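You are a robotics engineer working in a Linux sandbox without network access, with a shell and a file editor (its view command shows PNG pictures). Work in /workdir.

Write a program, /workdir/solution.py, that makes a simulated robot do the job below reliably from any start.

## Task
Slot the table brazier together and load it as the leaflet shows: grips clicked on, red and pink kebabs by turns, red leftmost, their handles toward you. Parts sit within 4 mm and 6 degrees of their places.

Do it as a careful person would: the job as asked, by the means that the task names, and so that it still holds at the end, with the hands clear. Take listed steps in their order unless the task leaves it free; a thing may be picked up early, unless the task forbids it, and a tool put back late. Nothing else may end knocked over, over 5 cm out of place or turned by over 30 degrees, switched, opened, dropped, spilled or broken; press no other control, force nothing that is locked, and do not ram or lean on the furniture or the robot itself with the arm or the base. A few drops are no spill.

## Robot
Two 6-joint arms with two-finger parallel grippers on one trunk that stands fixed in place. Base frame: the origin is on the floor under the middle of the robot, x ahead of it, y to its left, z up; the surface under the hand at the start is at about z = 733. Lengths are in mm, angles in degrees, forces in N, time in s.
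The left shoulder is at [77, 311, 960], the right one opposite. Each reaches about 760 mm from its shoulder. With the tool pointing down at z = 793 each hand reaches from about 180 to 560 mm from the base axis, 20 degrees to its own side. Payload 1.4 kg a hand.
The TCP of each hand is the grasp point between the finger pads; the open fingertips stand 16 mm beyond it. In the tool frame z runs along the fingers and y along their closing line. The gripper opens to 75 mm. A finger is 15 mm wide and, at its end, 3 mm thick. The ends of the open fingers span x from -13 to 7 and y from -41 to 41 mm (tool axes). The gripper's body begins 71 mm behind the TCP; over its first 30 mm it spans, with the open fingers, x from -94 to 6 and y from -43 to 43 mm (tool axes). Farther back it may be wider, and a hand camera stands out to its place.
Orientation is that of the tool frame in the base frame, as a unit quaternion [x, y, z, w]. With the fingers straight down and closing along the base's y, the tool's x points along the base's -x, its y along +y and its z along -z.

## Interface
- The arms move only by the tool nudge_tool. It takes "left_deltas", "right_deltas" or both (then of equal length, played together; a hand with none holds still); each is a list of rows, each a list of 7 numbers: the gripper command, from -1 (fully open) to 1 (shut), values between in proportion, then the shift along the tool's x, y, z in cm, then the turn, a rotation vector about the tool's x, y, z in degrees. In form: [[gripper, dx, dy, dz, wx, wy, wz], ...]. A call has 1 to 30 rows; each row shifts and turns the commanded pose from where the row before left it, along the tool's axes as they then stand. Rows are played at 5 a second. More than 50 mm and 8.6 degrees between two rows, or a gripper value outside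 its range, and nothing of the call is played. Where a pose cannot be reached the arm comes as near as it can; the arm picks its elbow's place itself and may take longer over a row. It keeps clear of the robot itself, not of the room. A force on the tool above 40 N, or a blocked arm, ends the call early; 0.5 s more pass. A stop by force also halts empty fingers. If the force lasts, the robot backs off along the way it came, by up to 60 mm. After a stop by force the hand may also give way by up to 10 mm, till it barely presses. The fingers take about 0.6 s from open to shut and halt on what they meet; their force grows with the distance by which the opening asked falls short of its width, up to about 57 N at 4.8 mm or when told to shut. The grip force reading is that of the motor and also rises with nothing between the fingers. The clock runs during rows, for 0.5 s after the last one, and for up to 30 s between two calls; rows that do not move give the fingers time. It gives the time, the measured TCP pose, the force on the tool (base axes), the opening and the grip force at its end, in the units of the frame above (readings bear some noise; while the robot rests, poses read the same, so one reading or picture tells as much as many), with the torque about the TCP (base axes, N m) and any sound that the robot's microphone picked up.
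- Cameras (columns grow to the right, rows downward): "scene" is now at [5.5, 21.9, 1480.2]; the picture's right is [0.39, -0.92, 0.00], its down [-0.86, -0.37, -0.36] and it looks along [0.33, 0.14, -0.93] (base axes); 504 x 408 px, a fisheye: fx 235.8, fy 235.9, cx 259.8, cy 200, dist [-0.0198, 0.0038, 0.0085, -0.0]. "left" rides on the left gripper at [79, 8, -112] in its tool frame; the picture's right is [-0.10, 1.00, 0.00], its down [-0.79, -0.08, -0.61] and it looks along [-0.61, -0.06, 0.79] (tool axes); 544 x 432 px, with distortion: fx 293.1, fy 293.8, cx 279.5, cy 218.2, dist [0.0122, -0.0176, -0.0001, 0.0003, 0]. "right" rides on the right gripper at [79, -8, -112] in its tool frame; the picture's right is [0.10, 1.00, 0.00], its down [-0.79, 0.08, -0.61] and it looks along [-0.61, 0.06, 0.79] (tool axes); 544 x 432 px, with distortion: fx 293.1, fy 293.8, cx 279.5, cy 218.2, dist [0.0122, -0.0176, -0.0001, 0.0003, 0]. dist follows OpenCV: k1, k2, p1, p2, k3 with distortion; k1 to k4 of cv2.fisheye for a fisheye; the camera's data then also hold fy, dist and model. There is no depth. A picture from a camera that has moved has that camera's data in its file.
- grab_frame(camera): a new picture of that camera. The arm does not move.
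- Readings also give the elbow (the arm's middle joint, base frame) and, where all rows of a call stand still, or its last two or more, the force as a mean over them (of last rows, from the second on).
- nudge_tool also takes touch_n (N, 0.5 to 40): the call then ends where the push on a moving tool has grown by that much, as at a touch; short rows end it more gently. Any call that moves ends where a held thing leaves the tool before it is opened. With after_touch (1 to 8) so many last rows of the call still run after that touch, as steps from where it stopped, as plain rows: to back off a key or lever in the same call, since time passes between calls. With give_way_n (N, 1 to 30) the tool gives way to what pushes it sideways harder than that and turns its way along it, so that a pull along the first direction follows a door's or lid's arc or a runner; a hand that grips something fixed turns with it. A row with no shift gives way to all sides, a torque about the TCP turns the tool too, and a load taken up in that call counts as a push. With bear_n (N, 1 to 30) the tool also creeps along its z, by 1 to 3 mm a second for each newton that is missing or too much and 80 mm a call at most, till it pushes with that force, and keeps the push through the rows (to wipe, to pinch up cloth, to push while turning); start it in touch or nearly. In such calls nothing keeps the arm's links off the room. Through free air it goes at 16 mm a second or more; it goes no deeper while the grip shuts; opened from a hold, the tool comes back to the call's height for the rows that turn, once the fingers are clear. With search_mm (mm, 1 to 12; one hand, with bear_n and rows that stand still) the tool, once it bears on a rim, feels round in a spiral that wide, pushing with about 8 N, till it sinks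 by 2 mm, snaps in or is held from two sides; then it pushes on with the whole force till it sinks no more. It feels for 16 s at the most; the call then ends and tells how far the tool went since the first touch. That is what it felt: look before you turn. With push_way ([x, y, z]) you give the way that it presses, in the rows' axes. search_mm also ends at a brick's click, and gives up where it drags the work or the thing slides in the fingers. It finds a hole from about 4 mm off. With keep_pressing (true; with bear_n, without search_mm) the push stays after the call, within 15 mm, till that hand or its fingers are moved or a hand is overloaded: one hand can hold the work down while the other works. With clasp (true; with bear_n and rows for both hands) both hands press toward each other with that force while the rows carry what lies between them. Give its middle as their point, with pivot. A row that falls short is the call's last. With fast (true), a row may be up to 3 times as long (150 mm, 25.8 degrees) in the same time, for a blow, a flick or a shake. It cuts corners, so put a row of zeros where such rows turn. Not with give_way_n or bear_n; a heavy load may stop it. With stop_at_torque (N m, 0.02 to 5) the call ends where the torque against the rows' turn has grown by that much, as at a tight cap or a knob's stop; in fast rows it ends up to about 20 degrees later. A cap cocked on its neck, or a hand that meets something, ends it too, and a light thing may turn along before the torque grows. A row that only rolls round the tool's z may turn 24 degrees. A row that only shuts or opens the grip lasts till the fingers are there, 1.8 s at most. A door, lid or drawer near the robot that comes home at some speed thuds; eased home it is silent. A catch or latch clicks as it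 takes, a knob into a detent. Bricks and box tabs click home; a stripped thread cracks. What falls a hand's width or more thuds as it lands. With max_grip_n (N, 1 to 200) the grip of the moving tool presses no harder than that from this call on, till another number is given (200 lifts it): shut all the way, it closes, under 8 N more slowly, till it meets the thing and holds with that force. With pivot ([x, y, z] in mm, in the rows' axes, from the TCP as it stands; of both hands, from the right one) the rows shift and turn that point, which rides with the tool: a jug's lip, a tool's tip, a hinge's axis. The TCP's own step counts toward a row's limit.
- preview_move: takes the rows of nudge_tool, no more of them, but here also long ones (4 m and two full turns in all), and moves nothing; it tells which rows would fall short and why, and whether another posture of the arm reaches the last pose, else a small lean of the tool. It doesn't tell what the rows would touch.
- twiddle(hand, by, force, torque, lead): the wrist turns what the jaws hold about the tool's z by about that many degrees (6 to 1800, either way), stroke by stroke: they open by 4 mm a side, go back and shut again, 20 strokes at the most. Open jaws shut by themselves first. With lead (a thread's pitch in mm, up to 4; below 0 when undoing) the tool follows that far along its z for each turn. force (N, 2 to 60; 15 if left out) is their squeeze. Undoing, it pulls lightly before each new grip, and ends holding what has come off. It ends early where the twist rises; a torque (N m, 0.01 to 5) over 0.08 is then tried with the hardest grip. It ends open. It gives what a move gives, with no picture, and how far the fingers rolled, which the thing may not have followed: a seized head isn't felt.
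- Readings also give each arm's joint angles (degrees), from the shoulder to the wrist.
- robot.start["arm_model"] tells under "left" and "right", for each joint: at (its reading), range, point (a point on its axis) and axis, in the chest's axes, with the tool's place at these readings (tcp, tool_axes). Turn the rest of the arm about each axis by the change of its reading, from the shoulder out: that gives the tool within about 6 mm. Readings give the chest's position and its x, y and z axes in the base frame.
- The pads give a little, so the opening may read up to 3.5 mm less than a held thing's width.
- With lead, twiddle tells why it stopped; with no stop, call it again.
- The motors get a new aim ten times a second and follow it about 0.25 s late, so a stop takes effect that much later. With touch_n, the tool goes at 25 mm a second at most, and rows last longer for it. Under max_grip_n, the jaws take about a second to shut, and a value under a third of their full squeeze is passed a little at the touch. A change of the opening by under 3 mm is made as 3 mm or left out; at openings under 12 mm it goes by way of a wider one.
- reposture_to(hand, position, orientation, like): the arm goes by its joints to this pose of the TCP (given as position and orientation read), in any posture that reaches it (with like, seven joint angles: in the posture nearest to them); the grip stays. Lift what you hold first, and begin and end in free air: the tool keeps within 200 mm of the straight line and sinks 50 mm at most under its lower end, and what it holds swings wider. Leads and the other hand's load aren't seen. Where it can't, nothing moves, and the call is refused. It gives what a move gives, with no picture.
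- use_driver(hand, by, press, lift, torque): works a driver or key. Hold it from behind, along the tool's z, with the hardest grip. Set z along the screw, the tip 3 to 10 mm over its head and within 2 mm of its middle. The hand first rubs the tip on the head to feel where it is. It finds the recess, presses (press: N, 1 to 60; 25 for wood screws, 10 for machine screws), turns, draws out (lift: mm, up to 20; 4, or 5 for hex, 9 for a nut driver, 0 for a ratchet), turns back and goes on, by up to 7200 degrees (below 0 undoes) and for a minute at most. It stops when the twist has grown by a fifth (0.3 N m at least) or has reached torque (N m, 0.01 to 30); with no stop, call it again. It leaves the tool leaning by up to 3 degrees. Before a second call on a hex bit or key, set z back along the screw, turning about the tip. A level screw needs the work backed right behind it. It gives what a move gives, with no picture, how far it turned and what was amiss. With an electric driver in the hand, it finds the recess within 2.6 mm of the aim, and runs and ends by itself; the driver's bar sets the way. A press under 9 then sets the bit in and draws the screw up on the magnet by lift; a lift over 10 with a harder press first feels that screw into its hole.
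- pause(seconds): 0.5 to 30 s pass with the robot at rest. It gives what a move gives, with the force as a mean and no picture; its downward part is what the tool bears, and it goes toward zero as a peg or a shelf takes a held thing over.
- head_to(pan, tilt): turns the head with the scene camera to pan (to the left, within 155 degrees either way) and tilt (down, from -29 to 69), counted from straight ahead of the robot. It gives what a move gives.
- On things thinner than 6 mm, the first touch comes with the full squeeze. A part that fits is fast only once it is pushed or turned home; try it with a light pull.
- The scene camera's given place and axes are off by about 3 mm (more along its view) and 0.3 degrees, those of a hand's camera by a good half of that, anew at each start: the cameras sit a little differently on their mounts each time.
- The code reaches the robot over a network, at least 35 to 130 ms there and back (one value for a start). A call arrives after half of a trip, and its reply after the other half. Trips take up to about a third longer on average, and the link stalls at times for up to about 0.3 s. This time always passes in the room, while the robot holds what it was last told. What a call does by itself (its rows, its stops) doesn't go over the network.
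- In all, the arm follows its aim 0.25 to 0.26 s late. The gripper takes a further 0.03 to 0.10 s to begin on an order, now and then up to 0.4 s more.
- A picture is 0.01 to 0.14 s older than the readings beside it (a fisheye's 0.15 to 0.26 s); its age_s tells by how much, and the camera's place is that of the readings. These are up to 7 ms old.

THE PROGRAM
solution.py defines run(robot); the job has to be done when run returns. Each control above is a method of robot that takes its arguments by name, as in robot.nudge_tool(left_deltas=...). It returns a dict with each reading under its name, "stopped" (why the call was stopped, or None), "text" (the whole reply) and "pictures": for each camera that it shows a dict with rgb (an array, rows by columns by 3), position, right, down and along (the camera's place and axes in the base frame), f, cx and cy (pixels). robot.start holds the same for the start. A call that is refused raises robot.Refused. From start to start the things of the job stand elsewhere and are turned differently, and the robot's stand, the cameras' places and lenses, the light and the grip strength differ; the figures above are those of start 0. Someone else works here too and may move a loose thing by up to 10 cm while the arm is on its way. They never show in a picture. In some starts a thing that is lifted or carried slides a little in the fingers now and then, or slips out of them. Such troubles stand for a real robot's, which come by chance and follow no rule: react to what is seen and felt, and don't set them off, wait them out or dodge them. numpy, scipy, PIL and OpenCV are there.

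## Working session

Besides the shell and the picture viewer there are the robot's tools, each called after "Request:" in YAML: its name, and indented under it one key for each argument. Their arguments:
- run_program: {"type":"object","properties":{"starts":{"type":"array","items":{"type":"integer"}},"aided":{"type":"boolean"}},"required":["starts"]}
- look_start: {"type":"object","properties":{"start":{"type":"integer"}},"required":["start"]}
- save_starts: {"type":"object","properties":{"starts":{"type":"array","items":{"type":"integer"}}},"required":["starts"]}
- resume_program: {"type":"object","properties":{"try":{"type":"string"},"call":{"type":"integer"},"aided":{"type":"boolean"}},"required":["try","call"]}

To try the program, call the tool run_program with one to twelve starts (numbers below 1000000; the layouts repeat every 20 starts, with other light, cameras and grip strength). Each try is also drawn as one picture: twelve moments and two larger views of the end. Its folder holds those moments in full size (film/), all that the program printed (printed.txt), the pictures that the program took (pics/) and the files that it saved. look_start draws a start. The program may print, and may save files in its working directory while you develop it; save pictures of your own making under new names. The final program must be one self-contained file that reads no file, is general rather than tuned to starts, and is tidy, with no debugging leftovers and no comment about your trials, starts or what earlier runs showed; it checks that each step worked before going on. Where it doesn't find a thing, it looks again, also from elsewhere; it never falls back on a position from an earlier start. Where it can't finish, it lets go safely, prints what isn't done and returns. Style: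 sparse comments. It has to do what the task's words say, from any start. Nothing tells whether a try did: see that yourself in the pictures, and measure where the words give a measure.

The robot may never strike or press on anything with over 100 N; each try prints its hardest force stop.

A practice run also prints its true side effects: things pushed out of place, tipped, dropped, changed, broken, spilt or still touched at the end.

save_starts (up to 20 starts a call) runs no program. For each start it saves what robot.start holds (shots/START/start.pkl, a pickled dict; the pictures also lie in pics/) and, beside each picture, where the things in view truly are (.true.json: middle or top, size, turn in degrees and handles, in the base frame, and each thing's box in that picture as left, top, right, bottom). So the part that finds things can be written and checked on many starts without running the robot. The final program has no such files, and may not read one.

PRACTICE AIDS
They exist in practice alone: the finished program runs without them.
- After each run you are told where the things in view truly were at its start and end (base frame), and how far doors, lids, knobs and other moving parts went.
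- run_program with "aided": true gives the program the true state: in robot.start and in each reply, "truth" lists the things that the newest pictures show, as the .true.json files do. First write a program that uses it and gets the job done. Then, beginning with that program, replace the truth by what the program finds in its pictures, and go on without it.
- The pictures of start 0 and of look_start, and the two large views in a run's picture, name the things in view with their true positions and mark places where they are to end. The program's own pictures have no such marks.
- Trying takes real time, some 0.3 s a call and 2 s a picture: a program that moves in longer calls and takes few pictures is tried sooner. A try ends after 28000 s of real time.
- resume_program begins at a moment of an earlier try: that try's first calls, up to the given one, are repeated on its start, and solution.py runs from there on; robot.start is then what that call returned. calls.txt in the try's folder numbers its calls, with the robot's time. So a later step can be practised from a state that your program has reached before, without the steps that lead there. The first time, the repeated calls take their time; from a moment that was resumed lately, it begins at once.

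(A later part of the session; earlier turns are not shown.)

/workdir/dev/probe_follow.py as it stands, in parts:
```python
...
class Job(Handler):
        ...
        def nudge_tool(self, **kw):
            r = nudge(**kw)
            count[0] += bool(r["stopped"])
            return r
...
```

Request:
resume_program:
  try: "111_start502"
  call: 451

```text
start 502: the program ran to its end; ended at 897 s after 80 calls; force stops 0; side effects: mangal minced broken; picture: runs/115_start502/film.png
truly, at the start (base frame, mm): brazier base middle [454.0, 22.0, 747.0], turned -91.0 degrees; brazier end plate middle [500.0, 330.0, 801.0], turned -90.0 degrees; notched side plate middle [390.0, 330.0, 776.0], turned -90.0 degrees; brazier end plate middle [630.0, 291.0, 750.0], turned 16.0 degrees; notched side plate middle [445.0, 330.0, 776.0], turned -90.0 degrees; coal grate middle [290.0, 341.0, 749.0], turned 95.0 degrees; charcoal briquette middle [255.0, -1.0, 749.0], turned -130.0 degrees; charcoal briquette middle [251.0, -118.0, 749.0], turned 87.0 degrees; lamb cube kebab middle [434.0, -199.0, 751.0], turned -84.0 degrees; minced kebab middle [444.0, -293.0, 751.0], turned -84.0 degrees; lamb cube kebab middle [439.0, -246.0, 751.0], turned -84.0 degrees; minced kebab middle [458.0, -433.0, 751.0], turned -84.0 degrees; lamb cube kebab middle [453.0, -386.0, 751.0], turned -84.0 degrees; minced kebab middle [449.0, -340.0, 751.0], turned -84.0 degrees; wooden carrying grip middle [236.0, -213.0, 739.0], turned -39.0 degrees; wooden carrying grip middle [243.0, -406.0, 746.0], turned -109.0 degrees
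truly, at the end (base frame, mm): brazier base middle [454.0, 22.0, 747.0], turned -91.0 degrees; brazier end plate middle [455.0, 144.0, 803.0], turned 179.0 degrees; notched side plate middle [389.0, 22.0, 808.0], turned 89.0 degrees; brazier end plate middle [453.0, -100.0, 803.0], turned -1.0 degrees; notched side plate middle [519.0, 21.0, 808.0], turned 89.0 degrees; coal grate middle [454.0, 23.0, 791.0], turned 89.0 degrees; charcoal briquette middle [453.0, -46.0, 795.0], turned -90.0 degrees; charcoal briquette middle [454.0, 90.0, 795.0], turned 89.0 degrees; lamb cube kebab middle [419.0, 42.0, 839.0], turned -91.0 degrees; minced kebab middle [419.0, 3.0, 839.0], turned -91.0 degrees; lamb cube kebab middle [417.0, -34.0, 839.0], turned -91.0 degrees; minced kebab middle [421.0, 80.0, 839.0], turned -91.0 degrees; lamb cube kebab middle [420.0, 118.0, 839.0], turned -91.0 degrees; minced kebab middle [450.0, -341.0, 751.0], turned -85.0 degrees; wooden carrying grip middle [455.0, 144.0, 863.0], turned 179.0 degrees; wooden carrying grip middle [453.0, -100.0, 863.0], turned -1.0 degrees
0 27.7/0.3(0.8) 25.1/0.0(1.5) 21.4/1.6(1.3)
1 32.5/0.1(1.0) 28.4/0.1(1.3) 25.4/0.0(0.8) 21.9/2.4(0.8)
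2 31.8/0.0(1.0) 28.8/0.1(1.3) 25.9/0.1(0.8) 22.9/1.0(0.8)
3 31.9/0.0(1.0) 27.9/0.0(1.3) 24.9/0.0(1.3) 22.1/1.1(0.8)
4 32.1/0.0(1.0) 29.1/0.0(1.3) 25.1/0.0(1.2) 21.4/2.2(1.3)
5 32.5/0.1(1.0) 29.4/0.0(1.3) 25.4/0.1(0.8) 22.0/2.4(1.3)
6 31.9/0.0(1.1) 27.9/0.0(1.3) 26.9/0.1(1.4) 23.0/0.7(1.2)
7 32.0/0.2(1.0) 28.1/0.0(1.2) 24.0/0.0(0.8) 22.8/1.1(1.0)
8 31.8/0.1(0.8) 27.8/0.1(1.3) 23.8/0.1(0.8) 22.6/0.5(0.9)
9 31.6/0.0(1.0) 27.6/0.0(1.3) 23.6/0.2(0.8) 23.6/0.0(1.0)
10 31.6/0.1(1.0) 27.6/0.0(1.2) 26.6/0.1(1.3) 22.8/0.1(0.8)
11 31.8/0.0(1.1) 27.8/0.1(1.3) 24.8/0.0(1.3) 21.1/2.0(1.2)
12 32.1/0.1(1.0) 28.1/0.0(0.9) 25.1/0.0(1.2) 21.4/1.7(1.4)
13 32.5/0.1(0.9) 28.4/0.0(0.8) 24.4/0.0(0.8) 24.4/0.0(1.3)
14 32.5/0.0(1.0) 28.4/0.0(1.2) 27.4/0.0(1.4) 23.4/0.0(1.3)
15 32.5/0.1(0.9) 29.4/0.0(1.3) 25.4/0.1(1.3) 22.3/4.0(1.5)
16 31.9/0.1(1.4) 27.9/0.0(0.8) 23.9/0.1(0.8) 23.9/0.0(1.0)
17 31.9/0.0(1.0) 28.9/0.1(1.2) 25.9/0.1(1.3) 22.1/0.7(1.3)
18 32.1/0.1(1.0) 28.1/0.1(0.8) 24.1/0.1(0.8) 24.1/0.1(1.3)
19 32.1/0.1(1.0) 28.1/0.1(1.2) 27.1/0.0(1.4) 23.1/0.3(1.2)
```

```bash
cd /workdir && cat > solution.py <<'E'
def run(robot):
    def jaws(w, f, hand="right"):
        r = robot.nudge_tool(**{hand + "_deltas": [[1 - w / 37.5, 0, 0, 0, 0, 0, 0]]}, max_grip_n=f)
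        print(hand, w, "%.1f/%.1f%s(%.1f)" % (r[hand + "_grip_width"], r[hand + "_gripper_force"], "!" * bool(r["stopped"]), r["clock"] - t[0]), r["right_position"])
        t[0] = r["clock"]
        return r
    t = [robot.start["clock"]]
    jaws(28.6, 3.5)
    jaws(25.6, 3.5)
    robot.grab_frame(camera="right")
E
```

```text
(no output)
```

Request:
resume_program:
  try: "111_start502"
  call: 451

```text
start 502: the program ran to its end; ended at 812 s after 3 calls; force stops 0; side effects: mangal minced broken; picture: runs/116_start502/film.png
truly, at the start (base frame, mm): brazier base middle [454.0, 22.0, 747.0], turned -91.0 degrees; brazier end plate middle [500.0, 330.0, 801.0], turned -90.0 degrees; notched side plate middle [390.0, 330.0, 776.0], turned -90.0 degrees; brazier end plate middle [630.0, 291.0, 750.0], turned 16.0 degrees; notched side plate middle [445.0, 330.0, 776.0], turned -90.0 degrees; coal grate middle [290.0, 341.0, 749.0], turned 95.0 degrees; charcoal briquette middle [255.0, -1.0, 749.0], turned -130.0 degrees; charcoal briquette middle [251.0, -118.0, 749.0], turned 87.0 degrees; lamb cube kebab middle [434.0, -199.0, 751.0], turned -84.0 degrees; minced kebab middle [444.0, -293.0, 751.0], turned -84.0 degrees; lamb cube kebab middle [439.0, -246.0, 751.0], turned -84.0 degrees; minced kebab middle [458.0, -433.0, 751.0], turned -84.0 degrees; lamb cube kebab middle [453.0, -386.0, 751.0], turned -84.0 degrees; minced kebab middle [449.0, -340.0, 751.0], turned -84.0 degrees; wooden carrying grip middle [236.0, -213.0, 739.0], turned -39.0 degrees; wooden carrying grip middle [243.0, -406.0, 746.0], turned -109.0 degrees
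truly, at the end (base frame, mm): brazier base middle [454.0, 22.0, 747.0], turned -91.0 degrees; brazier end plate middle [455.0, 144.0, 803.0], turned 179.0 degrees; notched side plate middle [389.0, 22.0, 808.0], turned 89.0 degrees; brazier end plate middle [453.0, -100.0, 803.0], turned -1.0 degrees; notched side plate middle [519.0, 21.0, 808.0], turned 89.0 degrees; coal grate middle [454.0, 23.0, 791.0], turned 89.0 degrees; charcoal briquette middle [453.0, -46.0, 795.0], turned -90.0 degrees; charcoal briquette middle [454.0, 90.0, 795.0], turned 89.0 degrees; lamb cube kebab middle [419.0, 42.0, 839.0], turned -91.0 degrees; minced kebab middle [419.0, 3.0, 839.0], turned -91.0 degrees; lamb cube kebab middle [417.0, -34.0, 839.0], turned -91.0 degrees; minced kebab middle [421.0, 80.0, 839.0], turned -91.0 degrees; lamb cube kebab middle [420.0, 118.0, 839.0], turned -91.0 degrees; minced kebab middle [449.0, -341.0, 751.0], turned -85.0 degrees; wooden carrying grip middle [455.0, 144.0, 863.0], turned 179.0 degrees; wooden carrying grip middle [453.0, -100.0, 863.0], turned -1.0 degrees
right 28.6 27.7/0.3(0.8) [437.9, -342.2, 755.6]
right 25.6 25.1/0.0(1.5) [438.8, -342.9, 756.3]
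```

```bash
cd /workdir && cat > solution.py <<'E'
def run(robot):
    def jaws(w, f, hand="right"):
        r = robot.nudge_tool(**{hand + "_deltas": [[1 - w / 37.5, 0, 0, 0, 0, 0, 0]]}, max_grip_n=f)
        print(hand, w, "%.1f/%.1f%s(%.1f)" % (r[hand + "_grip_width"], r[hand + "_gripper_force"], "!" * bool(r["stopped"]), r["clock"] - t[0]), r["right_position"], r["right_wrist_force"])
        t[0] = r["clock"]
        return r
    t = [robot.start["clock"]]
    robot.grab_frame(camera="right")
    jaws(40, 3.5)
    jaws(31.6, 3.5)
    jaws(28.6, 3.5)
    robot.grab_frame(camera="right")
    jaws(25.6, 3.5)
    robot.grab_frame(camera="right")
    jaws(32, 3.5)
    robot.grab_frame(camera="right")
E
```

```text
(no output)
```

Request:
resume_program:
  try: "111_start502"
  call: 451

```text
start 502: the program ran to its end; ended at 815 s after 9 calls; force stops 0; side effects: none; picture: runs/117_start502/film.png
truly, at the start (base frame, mm): brazier base middle [454.0, 22.0, 747.0], turned -91.0 degrees; brazier end plate middle [500.0, 330.0, 801.0], turned -90.0 degrees; notched side plate middle [390.0, 330.0, 776.0], turned -90.0 degrees; brazier end plate middle [630.0, 291.0, 750.0], turned 16.0 degrees; notched side plate middle [445.0, 330.0, 776.0], turned -90.0 degrees; coal grate middle [290.0, 341.0, 749.0], turned 95.0 degrees; charcoal briquette middle [255.0, -1.0, 749.0], turned -130.0 degrees; charcoal briquette middle [251.0, -118.0, 749.0], turned 87.0 degrees; lamb cube kebab middle [434.0, -199.0, 751.0], turned -84.0 degrees; minced kebab middle [444.0, -293.0, 751.0], turned -84.0 degrees; lamb cube kebab middle [439.0, -246.0, 751.0], turned -84.0 degrees; minced kebab middle [458.0, -433.0, 751.0], turned -84.0 degrees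; lamb cube kebab middle [453.0, -386.0, 751.0], turned -84.0 degrees; minced kebab middle [449.0, -340.0, 751.0], turned -84.0 degrees; wooden carrying grip middle [236.0, -213.0, 739.0], turned -39.0 degrees; wooden carrying grip middle [243.0, -406.0, 746.0], turned -109.0 degrees
truly, at the end (base frame, mm): brazier base middle [454.0, 22.0, 747.0], turned -91.0 degrees; brazier end plate middle [455.0, 144.0, 803.0], turned 179.0 degrees; notched side plate middle [389.0, 22.0, 808.0], turned 89.0 degrees; brazier end plate middle [453.0, -100.0, 803.0], turned -1.0 degrees; notched side plate middle [519.0, 21.0, 808.0], turned 89.0 degrees; coal grate middle [454.0, 23.0, 791.0], turned 89.0 degrees; charcoal briquette middle [453.0, -46.0, 795.0], turned -90.0 degrees; charcoal briquette middle [454.0, 90.0, 795.0], turned 89.0 degrees; lamb cube kebab middle [419.0, 42.0, 839.0], turned -91.0 degrees; minced kebab middle [419.0, 3.0, 839.0], turned -91.0 degrees; lamb cube kebab middle [417.0, -34.0, 839.0], turned -91.0 degrees; minced kebab middle [421.0, 80.0, 839.0], turned -91.0 degrees; lamb cube kebab middle [420.0, 118.0, 839.0], turned -91.0 degrees; minced kebab middle [449.0, -341.0, 751.0], turned -84.0 degrees; wooden carrying grip middle [455.0, 144.0, 863.0], turned 179.0 degrees; wooden carrying grip middle [453.0, -100.0, 863.0], turned -1.0 degrees
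right 40 39.6/0.1(0.9) [438.0, -342.4, 755.7] [0.3, -0.5, 3.4]
right 31.6 32.6/0.1(1.3) [438.9, -342.3, 756.3] [-0.2, -0.7, -1.1]
right 28.6 29.6/0.1(0.9) [438.9, -342.3, 756.3] [0.3, -0.1, -0.3]
right 25.6 25.9/0.8(0.9) [439.0, -342.1, 756.4] [0.8, -0.4, -0.6]
right 32 31.8/0.1(1.0) [439.0, -342.5, 756.4] [0.3, -0.8, 0.1]
```

```bash
cd /workdir && cat > dev/probe_phase.py <<'E'
import numpy as np
def run(robot):
    def jaws(w, f):
        r = robot.nudge_tool(right_deltas=[[1 - w / 37.5, 0, 0, 0, 0, 0, 0]], max_grip_n=f)
        out.append("%.1f/%.1f%s(%.1f)" % (r["right_grip_width"], r["right_gripper_force"], "!" * bool(r["stopped"]), r["clock"] - t[0]))
        t[0] = r["clock"]
        return r
    t, out, bad = [robot.start["clock"]], [], 0
    jaws(40, 3.5)
    for k in range(120):
        out = []
        jaws(31.6, 3.5)
        r = jaws(0, 3.5)
        print(k, *out, flush=True)
        bad = bad + 1 if r["right_grip_width"] + r["right_gripper_force"] / 1.3 < 24.3 else 0
        if bad > 2: break
    jaws(32, 3.5)
E
cp dev/probe_phase.py solution.py
```

```text
(no output)
```

Request:
resume_program:
  try: "111_start502"
  call: 451

```text
start 502: the program ran to its end; ended at 1076 s after 242 calls; force stops 0; side effects: none; picture: runs/118_start502/film.png
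truly, at the start (base frame, mm): brazier base middle [454.0, 22.0, 747.0], turned -91.0 degrees; brazier end plate middle [500.0, 330.0, 801.0], turned -90.0 degrees; notched side plate middle [390.0, 330.0, 776.0], turned -90.0 degrees; brazier end plate middle [630.0, 291.0, 750.0], turned 16.0 degrees; notched side plate middle [445.0, 330.0, 776.0], turned -90.0 degrees; coal grate middle [290.0, 341.0, 749.0], turned 95.0 degrees; charcoal briquette middle [255.0, -1.0, 749.0], turned -130.0 degrees; charcoal briquette middle [251.0, -118.0, 749.0], turned 87.0 degrees; lamb cube kebab middle [434.0, -199.0, 751.0], turned -84.0 degrees; minced kebab middle [444.0, -293.0, 751.0], turned -84.0 degrees; lamb cube kebab middle [439.0, -246.0, 751.0], turned -84.0 degrees; minced kebab middle [458.0, -433.0, 751.0], turned -84.0 degrees; lamb cube kebab middle [453.0, -386.0, 751.0], turned -84.0 degrees; minced kebab middle [449.0, -340.0, 751.0], turned -84.0 degrees; wooden carrying grip middle [236.0, -213.0, 739.0], turned -39.0 degrees; wooden carrying grip middle [243.0, -406.0, 746.0], turned -109.0 degrees
truly, at the end (base frame, mm): brazier base middle [454.0, 22.0, 747.0], turned -91.0 degrees; brazier end plate middle [455.0, 144.0, 803.0], turned 179.0 degrees; notched side plate middle [389.0, 22.0, 808.0], turned 89.0 degrees; brazier end plate middle [453.0, -100.0, 803.0], turned -1.0 degrees; notched side plate middle [519.0, 21.0, 808.0], turned 89.0 degrees; coal grate middle [454.0, 23.0, 791.0], turned 89.0 degrees; charcoal briquette middle [453.0, -46.0, 795.0], turned -90.0 degrees; charcoal briquette middle [454.0, 90.0, 795.0], turned 89.0 degrees; lamb cube kebab middle [419.0, 42.0, 839.0], turned -91.0 degrees; minced kebab middle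 [419.0, 3.0, 839.0], turned -91.0 degrees; lamb cube kebab middle [417.0, -34.0, 839.0], turned -91.0 degrees; minced kebab middle [421.0, 80.0, 839.0], turned -91.0 degrees; lamb cube kebab middle [420.0, 118.0, 839.0], turned -91.0 degrees; minced kebab middle [455.0, -340.0, 751.0], turned -85.0 degrees; wooden carrying grip middle [455.0, 144.0, 863.0], turned 179.0 degrees; wooden carrying grip middle [453.0, -100.0, 863.0], turned -1.0 degrees
0 32.1/0.0(1.0) 22.6/7.5(1.2)
41 31.6/0.0(1.0) 25.0/1.8(1.2)
42 32.0/0.1(1.0) 22.6/7.3(1.3)
43 31.5/0.0(1.0) 23.6/4.3(1.2)
44 31.6/0.0(0.8) 23.6/3.6(1.0)
45 31.6/0.1(1.0) 25.0/1.9(1.1)
46 32.0/0.1(1.0) 22.6/7.6(1.2)
47 31.5/0.1(0.8) 25.0/2.6(1.2)
48 32.0/0.2(0.8) 23.8/4.1(1.0)
49 31.8/0.0(0.8) 22.6/8.1(1.2)
50 31.5/0.1(0.9) 24.9/2.7(1.2)
51 31.9/0.1(0.8) 23.8/4.0(1.0)
52 31.8/0.0(1.0) 24.1/10.8(1.4)
53 31.5/0.0(0.9) 23.6/5.1(1.4)
54 31.6/0.1(0.8) 23.6/3.9(1.0)
55 31.7/0.0(1.0) 23.6/4.8(1.0)
56 31.7/0.0(1.0) 25.1/2.1(1.1)
57 31.1/0.0(1.0) 24.8/2.4(1.2)
58 31.8/0.0(1.2) 21.9/8.8(1.7)
59 32.0/0.0(1.0) 20.8/8.1(1.2)
60 31.7/0.0(1.0) 22.4/3.1(1.3)
61 31.4/0.1(1.0) 22.2/3.3(1.3)
62 31.2/0.1(0.9) 22.7/2.9(1.2)
63 31.7/0.0(1.0) 23.1/2.0(1.2)
64 32.1/0.0(1.0) 20.7/7.7(1.3)
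65 31.7/0.1(1.0) 22.4/3.4(1.2)
66 31.4/0.0(1.0) 22.2/3.2(1.4)
67 31.2/0.0(1.0) 22.0/3.8(1.4)
68 32.0/0.0(0.9) 22.7/2.9(1.4)
69 31.7/0.1(1.0) 22.4/3.5(1.4)
70 31.4/0.1(1.0) 22.2/3.7(1.4)
71 31.2/0.2(0.9) 22.0/4.0(1.2)
72 32.0/0.2(0.8) 22.6/2.6(1.4)
73 31.6/0.0(1.0) 22.4/3.3(1.3)
74 31.4/0.0(1.0) 22.2/3.4(1.4)
75 31.2/0.0(0.8) 22.0/3.5(1.4)
76 32.0/0.1(1.0) 22.7/2.4(1.3)
77 31.7/0.1(1.0) 23.0/1.6(1.2)
78 32.0/0.1(1.0) 22.7/3.1(1.4)
79 31.7/0.1(1.0) 22.4/3.1(1.4)
80 31.4/0.0(0.9) 22.2/3.2(1.2)
81 31.2/0.0(0.8) 22.7/3.3(1.2)
82 31.7/0.1(1.0) 23.0/1.9(1.3)
83 32.0/0.1(1.0) 22.7/2.7(1.4)
84 31.7/0.1(1.0) 22.4/3.8(1.4)
85 31.4/0.1(1.0) 22.2/3.7(1.1)
86 31.2/0.0(1.0) 22.7/2.9(1.2)
87 31.7/0.0(1.0) 22.4/3.3(1.4)
88 31.4/0.1(1.0) 22.2/3.8(1.1)
89 31.2/0.0(1.0) 22.0/4.3(1.4)
90 32.0/0.1(0.8) 22.6/2.3(1.4)
91 31.6/0.3(0.8) 22.4/3.3(1.1)
92 31.4/0.0(1.0) 22.2/3.5(1.2)
93 31.2/0.0(0.8) 22.0/3.7(1.4)
94 32.0/0.0(1.0) 22.7/2.7(1.4)
95 31.7/0.1(0.9) 22.4/3.2(1.6)
96 31.4/0.1(1.0) 22.2/4.0(1.6)
97 31.2/0.1(0.9) 22.1/4.0(1.4)
98 31.1/0.1(1.0) 22.0/4.0(1.4)
99 32.0/0.1(1.0) 22.7/2.7(1.3)
100 31.7/0.1(1.0) 22.4/2.8(1.2)
101 31.4/0.0(1.0) 22.2/3.2(1.4)
102 31.2/0.1(1.0) 22.7/2.7(1.2)
103 31.7/0.0(0.9) 22.4/3.1(1.2)
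104 31.4/0.1(0.8) 22.2/3.8(1.4)
105 31.2/0.0(1.0) 22.0/3.2(1.4)
106 32.1/0.1(1.0) 22.7/2.6(1.4)
107 31.7/0.1(0.8) 22.4/3.0(1.4)
108 31.4/0.1(1.0) 22.2/3.6(1.4)
109 31.2/0.0(1.0) 22.0/3.8(1.5)
110 32.0/0.0(1.0) 22.7/2.1(1.4)
111 31.7/0.0(1.0) 23.2/3.7(1.2)
112 31.1/0.1(1.0) 22.0/4.1(1.1)
113 31.9/0.1(1.0) 22.6/3.0(1.4)
114 31.6/0.0(1.0) 22.3/2.8(1.4)
115 31.4/0.0(0.9) 22.8/2.5(1.4)
116 31.8/0.0(1.0) 22.6/2.7(1.4)
117 31.6/0.1(1.0) 22.4/3.5(1.1)
118 31.4/0.0(1.0) 22.8/2.7(1.2)
119 31.8/0.0(1.0) 22.6/3.3(1.4)
```

```bash
cd /workdir && head -41 runs/118_start502/printed.txt | cut -d' ' -f2- | tr '\n' ';'; cat > dev/probe_head.py <<'E'
def run(robot):
    def note(tag, r):
        print(tag, "%.1f/%.1f%s(%.1f)" % (r["right_grip_width"], r["right_gripper_force"], "!" * bool(r["stopped"]), r["clock"] - t[0]), r["right_position"], r["right_wrist_force"], r["stopped"] or "")
        t[0] = r["clock"]
        return r
    def jaws(w, f, n=1):
        return note(w, robot.nudge_tool(right_deltas=[[1 - w / 37.5, 0, 0, 0, 0, 0, 0]] * n, max_grip_n=f))
    def pause(s):
        return note("pause", robot.pause(seconds=s))
    t = [robot.start["clock"]]
E
(cat dev/probe_head.py; echo "    pause(2); jaws(0, 3.5); pause(1)") > solution.py
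```

```text
30.6/0.2(1.0) 24.5/2.9(1.3);31.5/0.0(1.0) 23.6/4.5(1.0);31.6/0.0(0.9) 25.0/2.3(1.2);32.0/0.1(1.0) 24.0/3.3(1.0);32.0/0.0(1.0) 22.6/8.1(1.2);31.5/0.1(1.0) 24.9/2.3(1.2);31.9/0.1(1.0) 23.8/3.3(1.0);31.8/0.1(1.0) 23.9/4.0(1.3);31.9/0.1(1.0) 22.6/7.8(1.4);31.5/0.1(1.0) 24.9/2.7(1.2);31.9/0.0(1.0) 22.6/8.1(1.1);31.5/0.0(1.0) 23.6/4.6(1.0);31.6/0.1(0.8) 25.0/2.1(1.2);32.0/0.0(1.0) 22.6/8.1(1.1);31.6/0.0(1.0) 24.9/2.1(1.2);31.9/0.1(1.0) 22.6/6.9(1.2);31.5/0.1(1.0) 23.6/4.7(1.3);31.6/0.0(1.0) 25.0/2.6(1.2);32.0/0.0(0.8) 22.6/7.0(1.6);31.5/0.0(0.9) 24.2/7.6(1.0);31.9/0.0(1.0) 25.4/3.2(1.2);31.4/0.1(1.0) 23.4/5.2(1.1);31.4/0.0(1.1) 24.9/2.9(1.2);31.9/0.2(0.9) 22.6/7.4(1.3);31.5/0.2(1.0) 24.9/2.1(1.1);31.9/0.1(1.0) 22.6/7.8(1.2);31.5/0.1(0.8) 24.9/2.5(1.2);31.9/0.0(1.0) 22.6/7.7(1.1);31.5/0.0(1.0) 24.9/1.8(1.2);31.9/0.0(0.8) 23.8/4.0(1.0);31.8/0.0(1.0) 23.8/4.4(1.0);31.8/0.0(0.9) 25.1/2.2(1.2);31.1/0.0(0.8) 24.8/2.4(1.2);31.7/0.0(1.0) 23.6/4.0(1.0);31.7/0.1(1.0) 25.1/2.5(1.2);32.1/0.0(0.9) 22.7/7.7(1.2);31.6/0.0(0.8) 23.6/4.2(1.0);31.7/0.1(1.0) 23.6/4.4(1.0);31.7/0.0(0.9) 23.6/4.2(1.4);31.7/0.0(1.0) 25.1/2.1(1.2);32.1/0.0(1.0) 22.6/7.5(1.2);
```

Request:
resume_program:
  try: "111_start502"
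  call: 451

```text
start 502: the program ran to its end; ended at 815 s after 3 calls; force stops 0; side effects: mangal minced is still touched; picture: runs/119_start502/film.png
truly, at the start (base frame, mm): brazier base middle [454.0, 22.0, 747.0], turned -91.0 degrees; brazier end plate middle [500.0, 330.0, 801.0], turned -90.0 degrees; notched side plate middle [390.0, 330.0, 776.0], turned -90.0 degrees; brazier end plate middle [630.0, 291.0, 750.0], turned 16.0 degrees; notched side plate middle [445.0, 330.0, 776.0], turned -90.0 degrees; coal grate middle [290.0, 341.0, 749.0], turned 95.0 degrees; charcoal briquette middle [255.0, -1.0, 749.0], turned -130.0 degrees; charcoal briquette middle [251.0, -118.0, 749.0], turned 87.0 degrees; lamb cube kebab middle [434.0, -199.0, 751.0], turned -84.0 degrees; minced kebab middle [444.0, -293.0, 751.0], turned -84.0 degrees; lamb cube kebab middle [439.0, -246.0, 751.0], turned -84.0 degrees; minced kebab middle [458.0, -433.0, 751.0], turned -84.0 degrees; lamb cube kebab middle [453.0, -386.0, 751.0], turned -84.0 degrees; minced kebab middle [449.0, -340.0, 751.0], turned -84.0 degrees; wooden carrying grip middle [236.0, -213.0, 739.0], turned -39.0 degrees; wooden carrying grip middle [243.0, -406.0, 746.0], turned -109.0 degrees
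truly, at the end (base frame, mm): brazier base middle [454.0, 22.0, 747.0], turned -91.0 degrees; brazier end plate middle [455.0, 144.0, 803.0], turned 179.0 degrees; notched side plate middle [389.0, 22.0, 808.0], turned 89.0 degrees; brazier end plate middle [453.0, -100.0, 803.0], turned -1.0 degrees; notched side plate middle [519.0, 21.0, 808.0], turned 89.0 degrees; coal grate middle [454.0, 23.0, 791.0], turned 89.0 degrees; charcoal briquette middle [453.0, -46.0, 795.0], turned -90.0 degrees; charcoal briquette middle [454.0, 90.0, 795.0], turned 89.0 degrees; lamb cube kebab middle [419.0, 42.0, 839.0], turned -91.0 degrees; minced kebab middle [419.0, 3.0, 839.0], turned -91.0 degrees; lamb cube kebab middle [417.0, -34.0, 839.0], turned -91.0 degrees; minced kebab middle [421.0, 80.0, 839.0], turned -91.0 degrees; lamb cube kebab middle [420.0, 118.0, 839.0], turned -91.0 degrees; minced kebab middle [449.0, -341.0, 751.0], turned -84.0 degrees; wooden carrying grip middle [455.0, 144.0, 863.0], turned 179.0 degrees; wooden carrying grip middle [453.0, -100.0, 863.0], turned -1.0 degrees
pause 31.6/0.0(2.6) [437.8, -342.0, 755.8] [-2.4, 0.4, 2.6] 
0 25.1/2.0(1.1) [438.6, -342.5, 755.8] [-3.1, 0.1, 1.1] 
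pause 25.1/2.3(1.6) [438.7, -342.5, 755.8] [-1.9, 0.4, 1.4]
```

```bash
cd /workdir && cat >> dev/probe_head.py <<'E'
    def mov(w, f, dx=0.1):
        return note(w, robot.nudge_tool(right_deltas=[[1 - w / 37.5, dx, 0, 0, 0, 0, 0]], max_grip_n=f))
E
(cat dev/probe_head.py; echo "    jaws(28.6, 3.5); mov(24.3, 200); pause(1)") > solution.py
```

```text
(no output)
```

Request:
resume_program:
  try: "111_start502"
  call: 451

```text
start 502: the program ran to its end; ended at 813 s after 3 calls; force stops 0; side effects: mangal minced is still touched; picture: runs/120_start502/film.png
truly, at the start (base frame, mm): brazier base middle [454.0, 22.0, 747.0], turned -91.0 degrees; brazier end plate middle [500.0, 330.0, 801.0], turned -90.0 degrees; notched side plate middle [390.0, 330.0, 776.0], turned -90.0 degrees; brazier end plate middle [630.0, 291.0, 750.0], turned 16.0 degrees; notched side plate middle [445.0, 330.0, 776.0], turned -90.0 degrees; coal grate middle [290.0, 341.0, 749.0], turned 95.0 degrees; charcoal briquette middle [255.0, -1.0, 749.0], turned -130.0 degrees; charcoal briquette middle [251.0, -118.0, 749.0], turned 87.0 degrees; lamb cube kebab middle [434.0, -199.0, 751.0], turned -84.0 degrees; minced kebab middle [444.0, -293.0, 751.0], turned -84.0 degrees; lamb cube kebab middle [439.0, -246.0, 751.0], turned -84.0 degrees; minced kebab middle [458.0, -433.0, 751.0], turned -84.0 degrees; lamb cube kebab middle [453.0, -386.0, 751.0], turned -84.0 degrees; minced kebab middle [449.0, -340.0, 751.0], turned -84.0 degrees; wooden carrying grip middle [236.0, -213.0, 739.0], turned -39.0 degrees; wooden carrying grip middle [243.0, -406.0, 746.0], turned -109.0 degrees
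truly, at the end (base frame, mm): brazier base middle [454.0, 22.0, 747.0], turned -91.0 degrees; brazier end plate middle [455.0, 144.0, 803.0], turned 179.0 degrees; notched side plate middle [389.0, 22.0, 808.0], turned 89.0 degrees; brazier end plate middle [453.0, -100.0, 803.0], turned -1.0 degrees; notched side plate middle [519.0, 21.0, 808.0], turned 89.0 degrees; coal grate middle [454.0, 23.0, 791.0], turned 89.0 degrees; charcoal briquette middle [453.0, -46.0, 795.0], turned -90.0 degrees; charcoal briquette middle [454.0, 90.0, 795.0], turned 89.0 degrees; lamb cube kebab middle [419.0, 42.0, 839.0], turned -91.0 degrees; minced kebab middle [419.0, 3.0, 839.0], turned -91.0 degrees; lamb cube kebab middle [417.0, -34.0, 839.0], turned -91.0 degrees; minced kebab middle [421.0, 80.0, 839.0], turned -91.0 degrees; lamb cube kebab middle [420.0, 118.0, 839.0], turned -91.0 degrees; minced kebab middle [449.0, -341.0, 751.0], turned -84.0 degrees; wooden carrying grip middle [455.0, 144.0, 863.0], turned 179.0 degrees; wooden carrying grip middle [453.0, -100.0, 863.0], turned -1.0 degrees
28.6 27.7/0.3(0.8) [437.9, -342.2, 755.6] [0.2, -1.1, 3.2] 
24.3 24.2/3.4!(0.9) [438.5, -342.7, 755.9] [0.5, -0.1, 0.9] stopped in row 1 (right hand): the held thing left the tool; the commanded pose is now the measured one
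pause 24.2/3.3(1.7) [438.5, -342.7, 755.9] [-0.2, 0.2, 0.6]
```

```bash
cd /workdir && (cat dev/probe_head.py; echo "    jaws(28.6, 3.5); jaws(24.3, 200); pause(1)") > solution.py
```

```text
(no output)
```

Request:
resume_program:
  try: "111_start502"
  call: 451

```text
start 502: the program ran to its end; ended at 813 s after 3 calls; force stops 0; side effects: mangal minced is still touched; picture: runs/121_start502/film.png
truly, at the start (base frame, mm): brazier base middle [454.0, 22.0, 747.0], turned -91.0 degrees; brazier end plate middle [500.0, 330.0, 801.0], turned -90.0 degrees; notched side plate middle [390.0, 330.0, 776.0], turned -90.0 degrees; brazier end plate middle [630.0, 291.0, 750.0], turned 16.0 degrees; notched side plate middle [445.0, 330.0, 776.0], turned -90.0 degrees; coal grate middle [290.0, 341.0, 749.0], turned 95.0 degrees; charcoal briquette middle [255.0, -1.0, 749.0], turned -130.0 degrees; charcoal briquette middle [251.0, -118.0, 749.0], turned 87.0 degrees; lamb cube kebab middle [434.0, -199.0, 751.0], turned -84.0 degrees; minced kebab middle [444.0, -293.0, 751.0], turned -84.0 degrees; lamb cube kebab middle [439.0, -246.0, 751.0], turned -84.0 degrees; minced kebab middle [458.0, -433.0, 751.0], turned -84.0 degrees; lamb cube kebab middle [453.0, -386.0, 751.0], turned -84.0 degrees; minced kebab middle [449.0, -340.0, 751.0], turned -84.0 degrees; wooden carrying grip middle [236.0, -213.0, 739.0], turned -39.0 degrees; wooden carrying grip middle [243.0, -406.0, 746.0], turned -109.0 degrees
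truly, at the end (base frame, mm): brazier base middle [454.0, 22.0, 747.0], turned -91.0 degrees; brazier end plate middle [455.0, 144.0, 803.0], turned 179.0 degrees; notched side plate middle [389.0, 22.0, 808.0], turned 89.0 degrees; brazier end plate middle [453.0, -100.0, 803.0], turned -1.0 degrees; notched side plate middle [519.0, 21.0, 808.0], turned 89.0 degrees; coal grate middle [454.0, 23.0, 791.0], turned 89.0 degrees; charcoal briquette middle [453.0, -46.0, 795.0], turned -90.0 degrees; charcoal briquette middle [454.0, 90.0, 795.0], turned 89.0 degrees; lamb cube kebab middle [419.0, 42.0, 839.0], turned -91.0 degrees; minced kebab middle [419.0, 3.0, 839.0], turned -91.0 degrees; lamb cube kebab middle [417.0, -34.0, 839.0], turned -91.0 degrees; minced kebab middle [421.0, 80.0, 839.0], turned -91.0 degrees; lamb cube kebab middle [420.0, 118.0, 839.0], turned -91.0 degrees; minced kebab middle [449.0, -341.0, 751.0], turned -84.0 degrees; wooden carrying grip middle [455.0, 144.0, 863.0], turned 179.0 degrees; wooden carrying grip middle [453.0, -100.0, 863.0], turned -1.0 degrees
28.6 27.7/0.3(0.8) [437.9, -342.2, 755.6] [0.2, -1.1, 3.2] 
24.3 24.2/3.2!(0.9) [438.6, -342.5, 756.1] [-3.0, 0.0, 0.9] stopped in row 1 (right hand): the held thing left the tool; the commanded pose is now the measured one
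pause 24.2/4.1(1.7) [438.6, -342.3, 756.2] [0.5, -0.4, -0.1]
```

```bash
cd /workdir && (cat dev/probe_head.py; echo "    jaws(28.6, 3.5); mov(24.3, 3.5); pause(1)") > solution.py
```

```text
(no output)
```

Request:
resume_program:
  try: "111_start502"
  call: 451

```text
start 502: the program ran to its end; ended at 813 s after 3 calls; force stops 0; side effects: mangal minced broken; picture: runs/122_start502/film.png
truly, at the start (base frame, mm): brazier base middle [454.0, 22.0, 747.0], turned -91.0 degrees; brazier end plate middle [500.0, 330.0, 801.0], turned -90.0 degrees; notched side plate middle [390.0, 330.0, 776.0], turned -90.0 degrees; brazier end plate middle [630.0, 291.0, 750.0], turned 16.0 degrees; notched side plate middle [445.0, 330.0, 776.0], turned -90.0 degrees; coal grate middle [290.0, 341.0, 749.0], turned 95.0 degrees; charcoal briquette middle [255.0, -1.0, 749.0], turned -130.0 degrees; charcoal briquette middle [251.0, -118.0, 749.0], turned 87.0 degrees; lamb cube kebab middle [434.0, -199.0, 751.0], turned -84.0 degrees; minced kebab middle [444.0, -293.0, 751.0], turned -84.0 degrees; lamb cube kebab middle [439.0, -246.0, 751.0], turned -84.0 degrees; minced kebab middle [458.0, -433.0, 751.0], turned -84.0 degrees; lamb cube kebab middle [453.0, -386.0, 751.0], turned -84.0 degrees; minced kebab middle [449.0, -340.0, 751.0], turned -84.0 degrees; wooden carrying grip middle [236.0, -213.0, 739.0], turned -39.0 degrees; wooden carrying grip middle [243.0, -406.0, 746.0], turned -109.0 degrees
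truly, at the end (base frame, mm): brazier base middle [454.0, 22.0, 747.0], turned -91.0 degrees; brazier end plate middle [455.0, 144.0, 803.0], turned 179.0 degrees; notched side plate middle [389.0, 22.0, 808.0], turned 89.0 degrees; brazier end plate middle [453.0, -100.0, 803.0], turned -1.0 degrees; notched side plate middle [519.0, 21.0, 808.0], turned 89.0 degrees; coal grate middle [454.0, 23.0, 791.0], turned 89.0 degrees; charcoal briquette middle [453.0, -46.0, 795.0], turned -90.0 degrees; charcoal briquette middle [454.0, 90.0, 795.0], turned 89.0 degrees; lamb cube kebab middle [419.0, 42.0, 839.0], turned -91.0 degrees; minced kebab middle [419.0, 3.0, 839.0], turned -91.0 degrees; lamb cube kebab middle [417.0, -34.0, 839.0], turned -91.0 degrees; minced kebab middle [421.0, 80.0, 839.0], turned -91.0 degrees; lamb cube kebab middle [420.0, 118.0, 839.0], turned -91.0 degrees; minced kebab middle [449.0, -341.0, 751.0], turned -85.0 degrees; wooden carrying grip middle [455.0, 144.0, 863.0], turned 179.0 degrees; wooden carrying grip middle [453.0, -100.0, 863.0], turned -1.0 degrees
28.6 27.7/0.3(0.8) [437.9, -342.2, 755.6] [0.2, -1.1, 3.2] 
24.3 24.0/0.2!(1.6) [438.3, -342.8, 755.2] [0.2, -0.3, -1.2] stopped in row 1 (right hand): the held thing left the tool; the commanded pose is now the measured one
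pause 24.0/0.0(1.6) [438.2, -342.8, 755.2] [0.1, 0.3, -0.5]
```

```bash
cd /workdir && (cat dev/probe_head.py; echo "    jaws(0, 2.5); pause(1)") > solution.py
```

```text
(no output)
```

Request:
resume_program:
  try: "111_start502"
  call: 451

```text
start 502: the program ran to its end; ended at 812 s after 2 calls; force stops 0; side effects: mangal minced is still touched; picture: runs/123_start502/film.png
truly, at the start (base frame, mm): brazier base middle [454.0, 22.0, 747.0], turned -91.0 degrees; brazier end plate middle [500.0, 330.0, 801.0], turned -90.0 degrees; notched side plate middle [390.0, 330.0, 776.0], turned -90.0 degrees; brazier end plate middle [630.0, 291.0, 750.0], turned 16.0 degrees; notched side plate middle [445.0, 330.0, 776.0], turned -90.0 degrees; coal grate middle [290.0, 341.0, 749.0], turned 95.0 degrees; charcoal briquette middle [255.0, -1.0, 749.0], turned -130.0 degrees; charcoal briquette middle [251.0, -118.0, 749.0], turned 87.0 degrees; lamb cube kebab middle [434.0, -199.0, 751.0], turned -84.0 degrees; minced kebab middle [444.0, -293.0, 751.0], turned -84.0 degrees; lamb cube kebab middle [439.0, -246.0, 751.0], turned -84.0 degrees; minced kebab middle [458.0, -433.0, 751.0], turned -84.0 degrees; lamb cube kebab middle [453.0, -386.0, 751.0], turned -84.0 degrees; minced kebab middle [449.0, -340.0, 751.0], turned -84.0 degrees; wooden carrying grip middle [236.0, -213.0, 739.0], turned -39.0 degrees; wooden carrying grip middle [243.0, -406.0, 746.0], turned -109.0 degrees
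truly, at the end (base frame, mm): brazier base middle [454.0, 22.0, 747.0], turned -91.0 degrees; brazier end plate middle [455.0, 144.0, 803.0], turned 179.0 degrees; notched side plate middle [389.0, 22.0, 808.0], turned 89.0 degrees; brazier end plate middle [453.0, -100.0, 803.0], turned -1.0 degrees; notched side plate middle [519.0, 21.0, 808.0], turned 89.0 degrees; coal grate middle [454.0, 23.0, 791.0], turned 89.0 degrees; charcoal briquette middle [453.0, -46.0, 795.0], turned -90.0 degrees; charcoal briquette middle [454.0, 90.0, 795.0], turned 89.0 degrees; lamb cube kebab middle [419.0, 42.0, 839.0], turned -91.0 degrees; minced kebab middle [419.0, 3.0, 839.0], turned -91.0 degrees; lamb cube kebab middle [417.0, -34.0, 839.0], turned -91.0 degrees; minced kebab middle [421.0, 80.0, 839.0], turned -91.0 degrees; lamb cube kebab middle [420.0, 118.0, 839.0], turned -91.0 degrees; minced kebab middle [449.0, -341.0, 751.0], turned -84.0 degrees; wooden carrying grip middle [455.0, 144.0, 863.0], turned 179.0 degrees; wooden carrying grip middle [453.0, -100.0, 863.0], turned -1.0 degrees
0 25.1/1.7(1.2) [438.4, -342.4, 756.0] [-2.7, 0.4, 1.8] 
pause 25.1/1.9(1.6) [438.5, -342.4, 756.0] [-2.9, 0.0, 1.1]
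```

```bash
cd /workdir && (cat dev/probe_head.py; echo "    mov(0, 3.5); [robot.grab_frame(camera='right') for _ in range(10)]; pause(1)") > solution.py
```

```text
(no output)
```

Request:
resume_program:
  try: "111_start502"
  call: 451

```text
start 502: the program ran to its end; ended at 813 s after 12 calls; force stops 0; side effects: mangal minced is still touched; picture: runs/124_start502/film.png
truly, at the start (base frame, mm): brazier base middle [454.0, 22.0, 747.0], turned -91.0 degrees; brazier end plate middle [500.0, 330.0, 801.0], turned -90.0 degrees; notched side plate middle [390.0, 330.0, 776.0], turned -90.0 degrees; brazier end plate middle [630.0, 291.0, 750.0], turned 16.0 degrees; notched side plate middle [445.0, 330.0, 776.0], turned -90.0 degrees; coal grate middle [290.0, 341.0, 749.0], turned 95.0 degrees; charcoal briquette middle [255.0, -1.0, 749.0], turned -130.0 degrees; charcoal briquette middle [251.0, -118.0, 749.0], turned 87.0 degrees; lamb cube kebab middle [434.0, -199.0, 751.0], turned -84.0 degrees; minced kebab middle [444.0, -293.0, 751.0], turned -84.0 degrees; lamb cube kebab middle [439.0, -246.0, 751.0], turned -84.0 degrees; minced kebab middle [458.0, -433.0, 751.0], turned -84.0 degrees; lamb cube kebab middle [453.0, -386.0, 751.0], turned -84.0 degrees; minced kebab middle [449.0, -340.0, 751.0], turned -84.0 degrees; wooden carrying grip middle [236.0, -213.0, 739.0], turned -39.0 degrees; wooden carrying grip middle [243.0, -406.0, 746.0], turned -109.0 degrees
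truly, at the end (base frame, mm): brazier base middle [454.0, 22.0, 747.0], turned -91.0 degrees; brazier end plate middle [455.0, 144.0, 803.0], turned 179.0 degrees; notched side plate middle [389.0, 22.0, 808.0], turned 89.0 degrees; brazier end plate middle [453.0, -100.0, 803.0], turned -1.0 degrees; notched side plate middle [519.0, 21.0, 808.0], turned 89.0 degrees; coal grate middle [454.0, 23.0, 791.0], turned 89.0 degrees; charcoal briquette middle [453.0, -46.0, 795.0], turned -90.0 degrees; charcoal briquette middle [454.0, 90.0, 795.0], turned 89.0 degrees; lamb cube kebab middle [419.0, 42.0, 839.0], turned -91.0 degrees; minced kebab middle [419.0, 3.0, 839.0], turned -91.0 degrees; lamb cube kebab middle [417.0, -34.0, 839.0], turned -91.0 degrees; minced kebab middle [421.0, 80.0, 839.0], turned -91.0 degrees; lamb cube kebab middle [420.0, 118.0, 839.0], turned -91.0 degrees; minced kebab middle [449.0, -341.0, 751.0], turned -84.0 degrees; wooden carrying grip middle [455.0, 144.0, 863.0], turned 179.0 degrees; wooden carrying grip middle [453.0, -100.0, 863.0], turned -1.0 degrees
0 25.1/2.2(0.8) [438.6, -342.9, 755.8] [-2.8, 0.3, 2.3] 
pause 25.1/2.3(2.6) [438.7, -342.9, 755.8] [-2.1, 0.1, 2.2]
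```

```bash
cd /workdir && cat > dev/probe_pos.py <<'E'
import numpy as np
ASK, LIMIT, N = 24.5, 200, 150
def run(robot):
    def jaws(w, f):
        r = robot.nudge_tool(right_deltas=[[1 - w / 37.5, 0, 0, 0, 0, 0, 0]], max_grip_n=f)
        r["dt"], t[0] = r["clock"] - t[0], r["clock"]
        return r
    t, out, bad = [robot.start["clock"]], [], 0
    rng = np.random.default_rng(0)
    for k in range(N):
        jaws(32 + rng.uniform(-1, 1), LIMIT)
        r = jaws(ASK, LIMIT)
        out.append("%.1f/%.1f%s%s" % (r["right_grip_width"], r["right_gripper_force"], "!" * bool(r["stopped"]), "(%.1f)" % r["dt"] * (r["dt"] > 1.25)))
        bad = bad + 1 if r["right_gripper_force"] < 0.5 else 0
        if bad > 4: break
    print(len(out), *out)
    jaws(32, LIMIT)
E
cp dev/probe_pos.py solution.py
```

```text
(no output)
```

Request:
resume_program:
  try: "111_start502"
  call: 451

```text
start 502: the program ran to its end; ended at 936 s after 131 calls; force stops 0; side effects: mangal minced broken; picture: runs/125_start502/film.png
truly, at the start (base frame, mm): brazier base middle [454.0, 22.0, 747.0], turned -91.0 degrees; brazier end plate middle [500.0, 330.0, 801.0], turned -90.0 degrees; notched side plate middle [390.0, 330.0, 776.0], turned -90.0 degrees; brazier end plate middle [630.0, 291.0, 750.0], turned 16.0 degrees; notched side plate middle [445.0, 330.0, 776.0], turned -90.0 degrees; coal grate middle [290.0, 341.0, 749.0], turned 95.0 degrees; charcoal briquette middle [255.0, -1.0, 749.0], turned -130.0 degrees; charcoal briquette middle [251.0, -118.0, 749.0], turned 87.0 degrees; lamb cube kebab middle [434.0, -199.0, 751.0], turned -84.0 degrees; minced kebab middle [444.0, -293.0, 751.0], turned -84.0 degrees; lamb cube kebab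 middle [439.0, -246.0, 751.0], turned -84.0 degrees; minced kebab middle [458.0, -433.0, 751.0], turned -84.0 degrees; lamb cube kebab middle [453.0, -386.0, 751.0], turned -84.0 degrees; minced kebab middle [449.0, -340.0, 751.0], turned -84.0 degrees; wooden carrying grip middle [236.0, -213.0, 739.0], turned -39.0 degrees; wooden carrying grip middle [243.0, -406.0, 746.0], turned -109.0 degrees
truly, at the end (base frame, mm): brazier base middle [454.0, 22.0, 747.0], turned -91.0 degrees; brazier end plate middle [455.0, 144.0, 803.0], turned 179.0 degrees; notched side plate middle [389.0, 22.0, 808.0], turned 89.0 degrees; brazier end plate middle [453.0, -100.0, 803.0], turned -1.0 degrees; notched side plate middle [519.0, 21.0, 808.0], turned 89.0 degrees; coal grate middle [454.0, 23.0, 791.0], turned 89.0 degrees; charcoal briquette middle [453.0, -46.0, 795.0], turned -90.0 degrees; charcoal briquette middle [454.0, 90.0, 795.0], turned 89.0 degrees; lamb cube kebab middle [419.0, 42.0, 839.0], turned -91.0 degrees; minced kebab middle [419.0, 3.0, 839.0], turned -91.0 degrees; lamb cube kebab middle [417.0, -34.0, 839.0], turned -91.0 degrees; minced kebab middle [421.0, 80.0, 839.0], turned -91.0 degrees; lamb cube kebab middle [420.0, 118.0, 839.0], turned -91.0 degrees; minced kebab middle [452.0, -339.0, 751.0], turned -84.0 degrees; wooden carrying grip middle [455.0, 144.0, 863.0], turned 179.0 degrees; wooden carrying grip middle [453.0, -100.0, 863.0], turned -1.0 degrees
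65 25.0/2.3 23.8/4.3! 23.2/5.7! 24.8/2.5! 23.1/5.8! 24.5/2.9 24.9/2.8 23.6/4.1! 23.1/5.5 24.6/3.2! 24.9/2.6 23.6/4.4! 25.0/2.5 23.5/5.1 24.9/2.5 23.6/4.5 25.0/1.6 23.6/4.3 25.0/2.6 23.6/4.9 25.0/2.1 23.4/4.9! 24.8/2.8 23.4/4.5! 24.8/2.2 23.4/5.3! 24.8/2.3 23.5/4.6! 24.9/2.1 23.4/5.3 24.8/2.8 23.3/4.7 24.8/2.5 23.3/5.2! 24.8/2.9 23.1/5.3 24.6/2.7! 24.9/2.0 23.8/4.5 23.4/5.1! 24.8/2.2 23.2/5.7 24.8/2.9 23.1/5.9! 24.6/2.1 24.9/2.6 23.6/4.4! 25.0/2.4 23.5/5.0 24.9/2.7 23.5/4.9! 24.9/2.8 23.3/4.8! 24.8/2.6 23.3/5.2 24.8/3.1 23.1/5.7 24.6/3.0! 25.0/2.3 23.6/4.6 24.2/0.1! 24.2/0.0 24.2/0.0 24.2/0.1 24.2/0.0
```

```bash
cd /workdir && cp bak/solution_ctx26c.py solution.py && cmp solution.py runs/111_start503/solution.py && echo restored && ls -d runs/*start5[01][0-9] runs/*start3[67][0-9] 2>/dev/null; grep -nE "open\(|pickle|truth|DEV|imwrite|\.save\(" solution.py
```

```text
restored
runs/104_start360
runs/104_start361
runs/104_start362
runs/104_start363
runs/105_start360
runs/106_start360
runs/111_start500
runs/111_start501
runs/111_start502
runs/111_start503
runs/112_start502
runs/113_start502
runs/114_start502
runs/115_start502
runs/116_start502
runs/117_start502
runs/118_start502
runs/119_start502
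runs/120_start502
runs/121_start502
runs/122_start502
runs/123_start502
runs/124_start502
runs/125_start502
2880:    def reopen(self):
2904:        self.reopen()
2912:        self.reopen()
```

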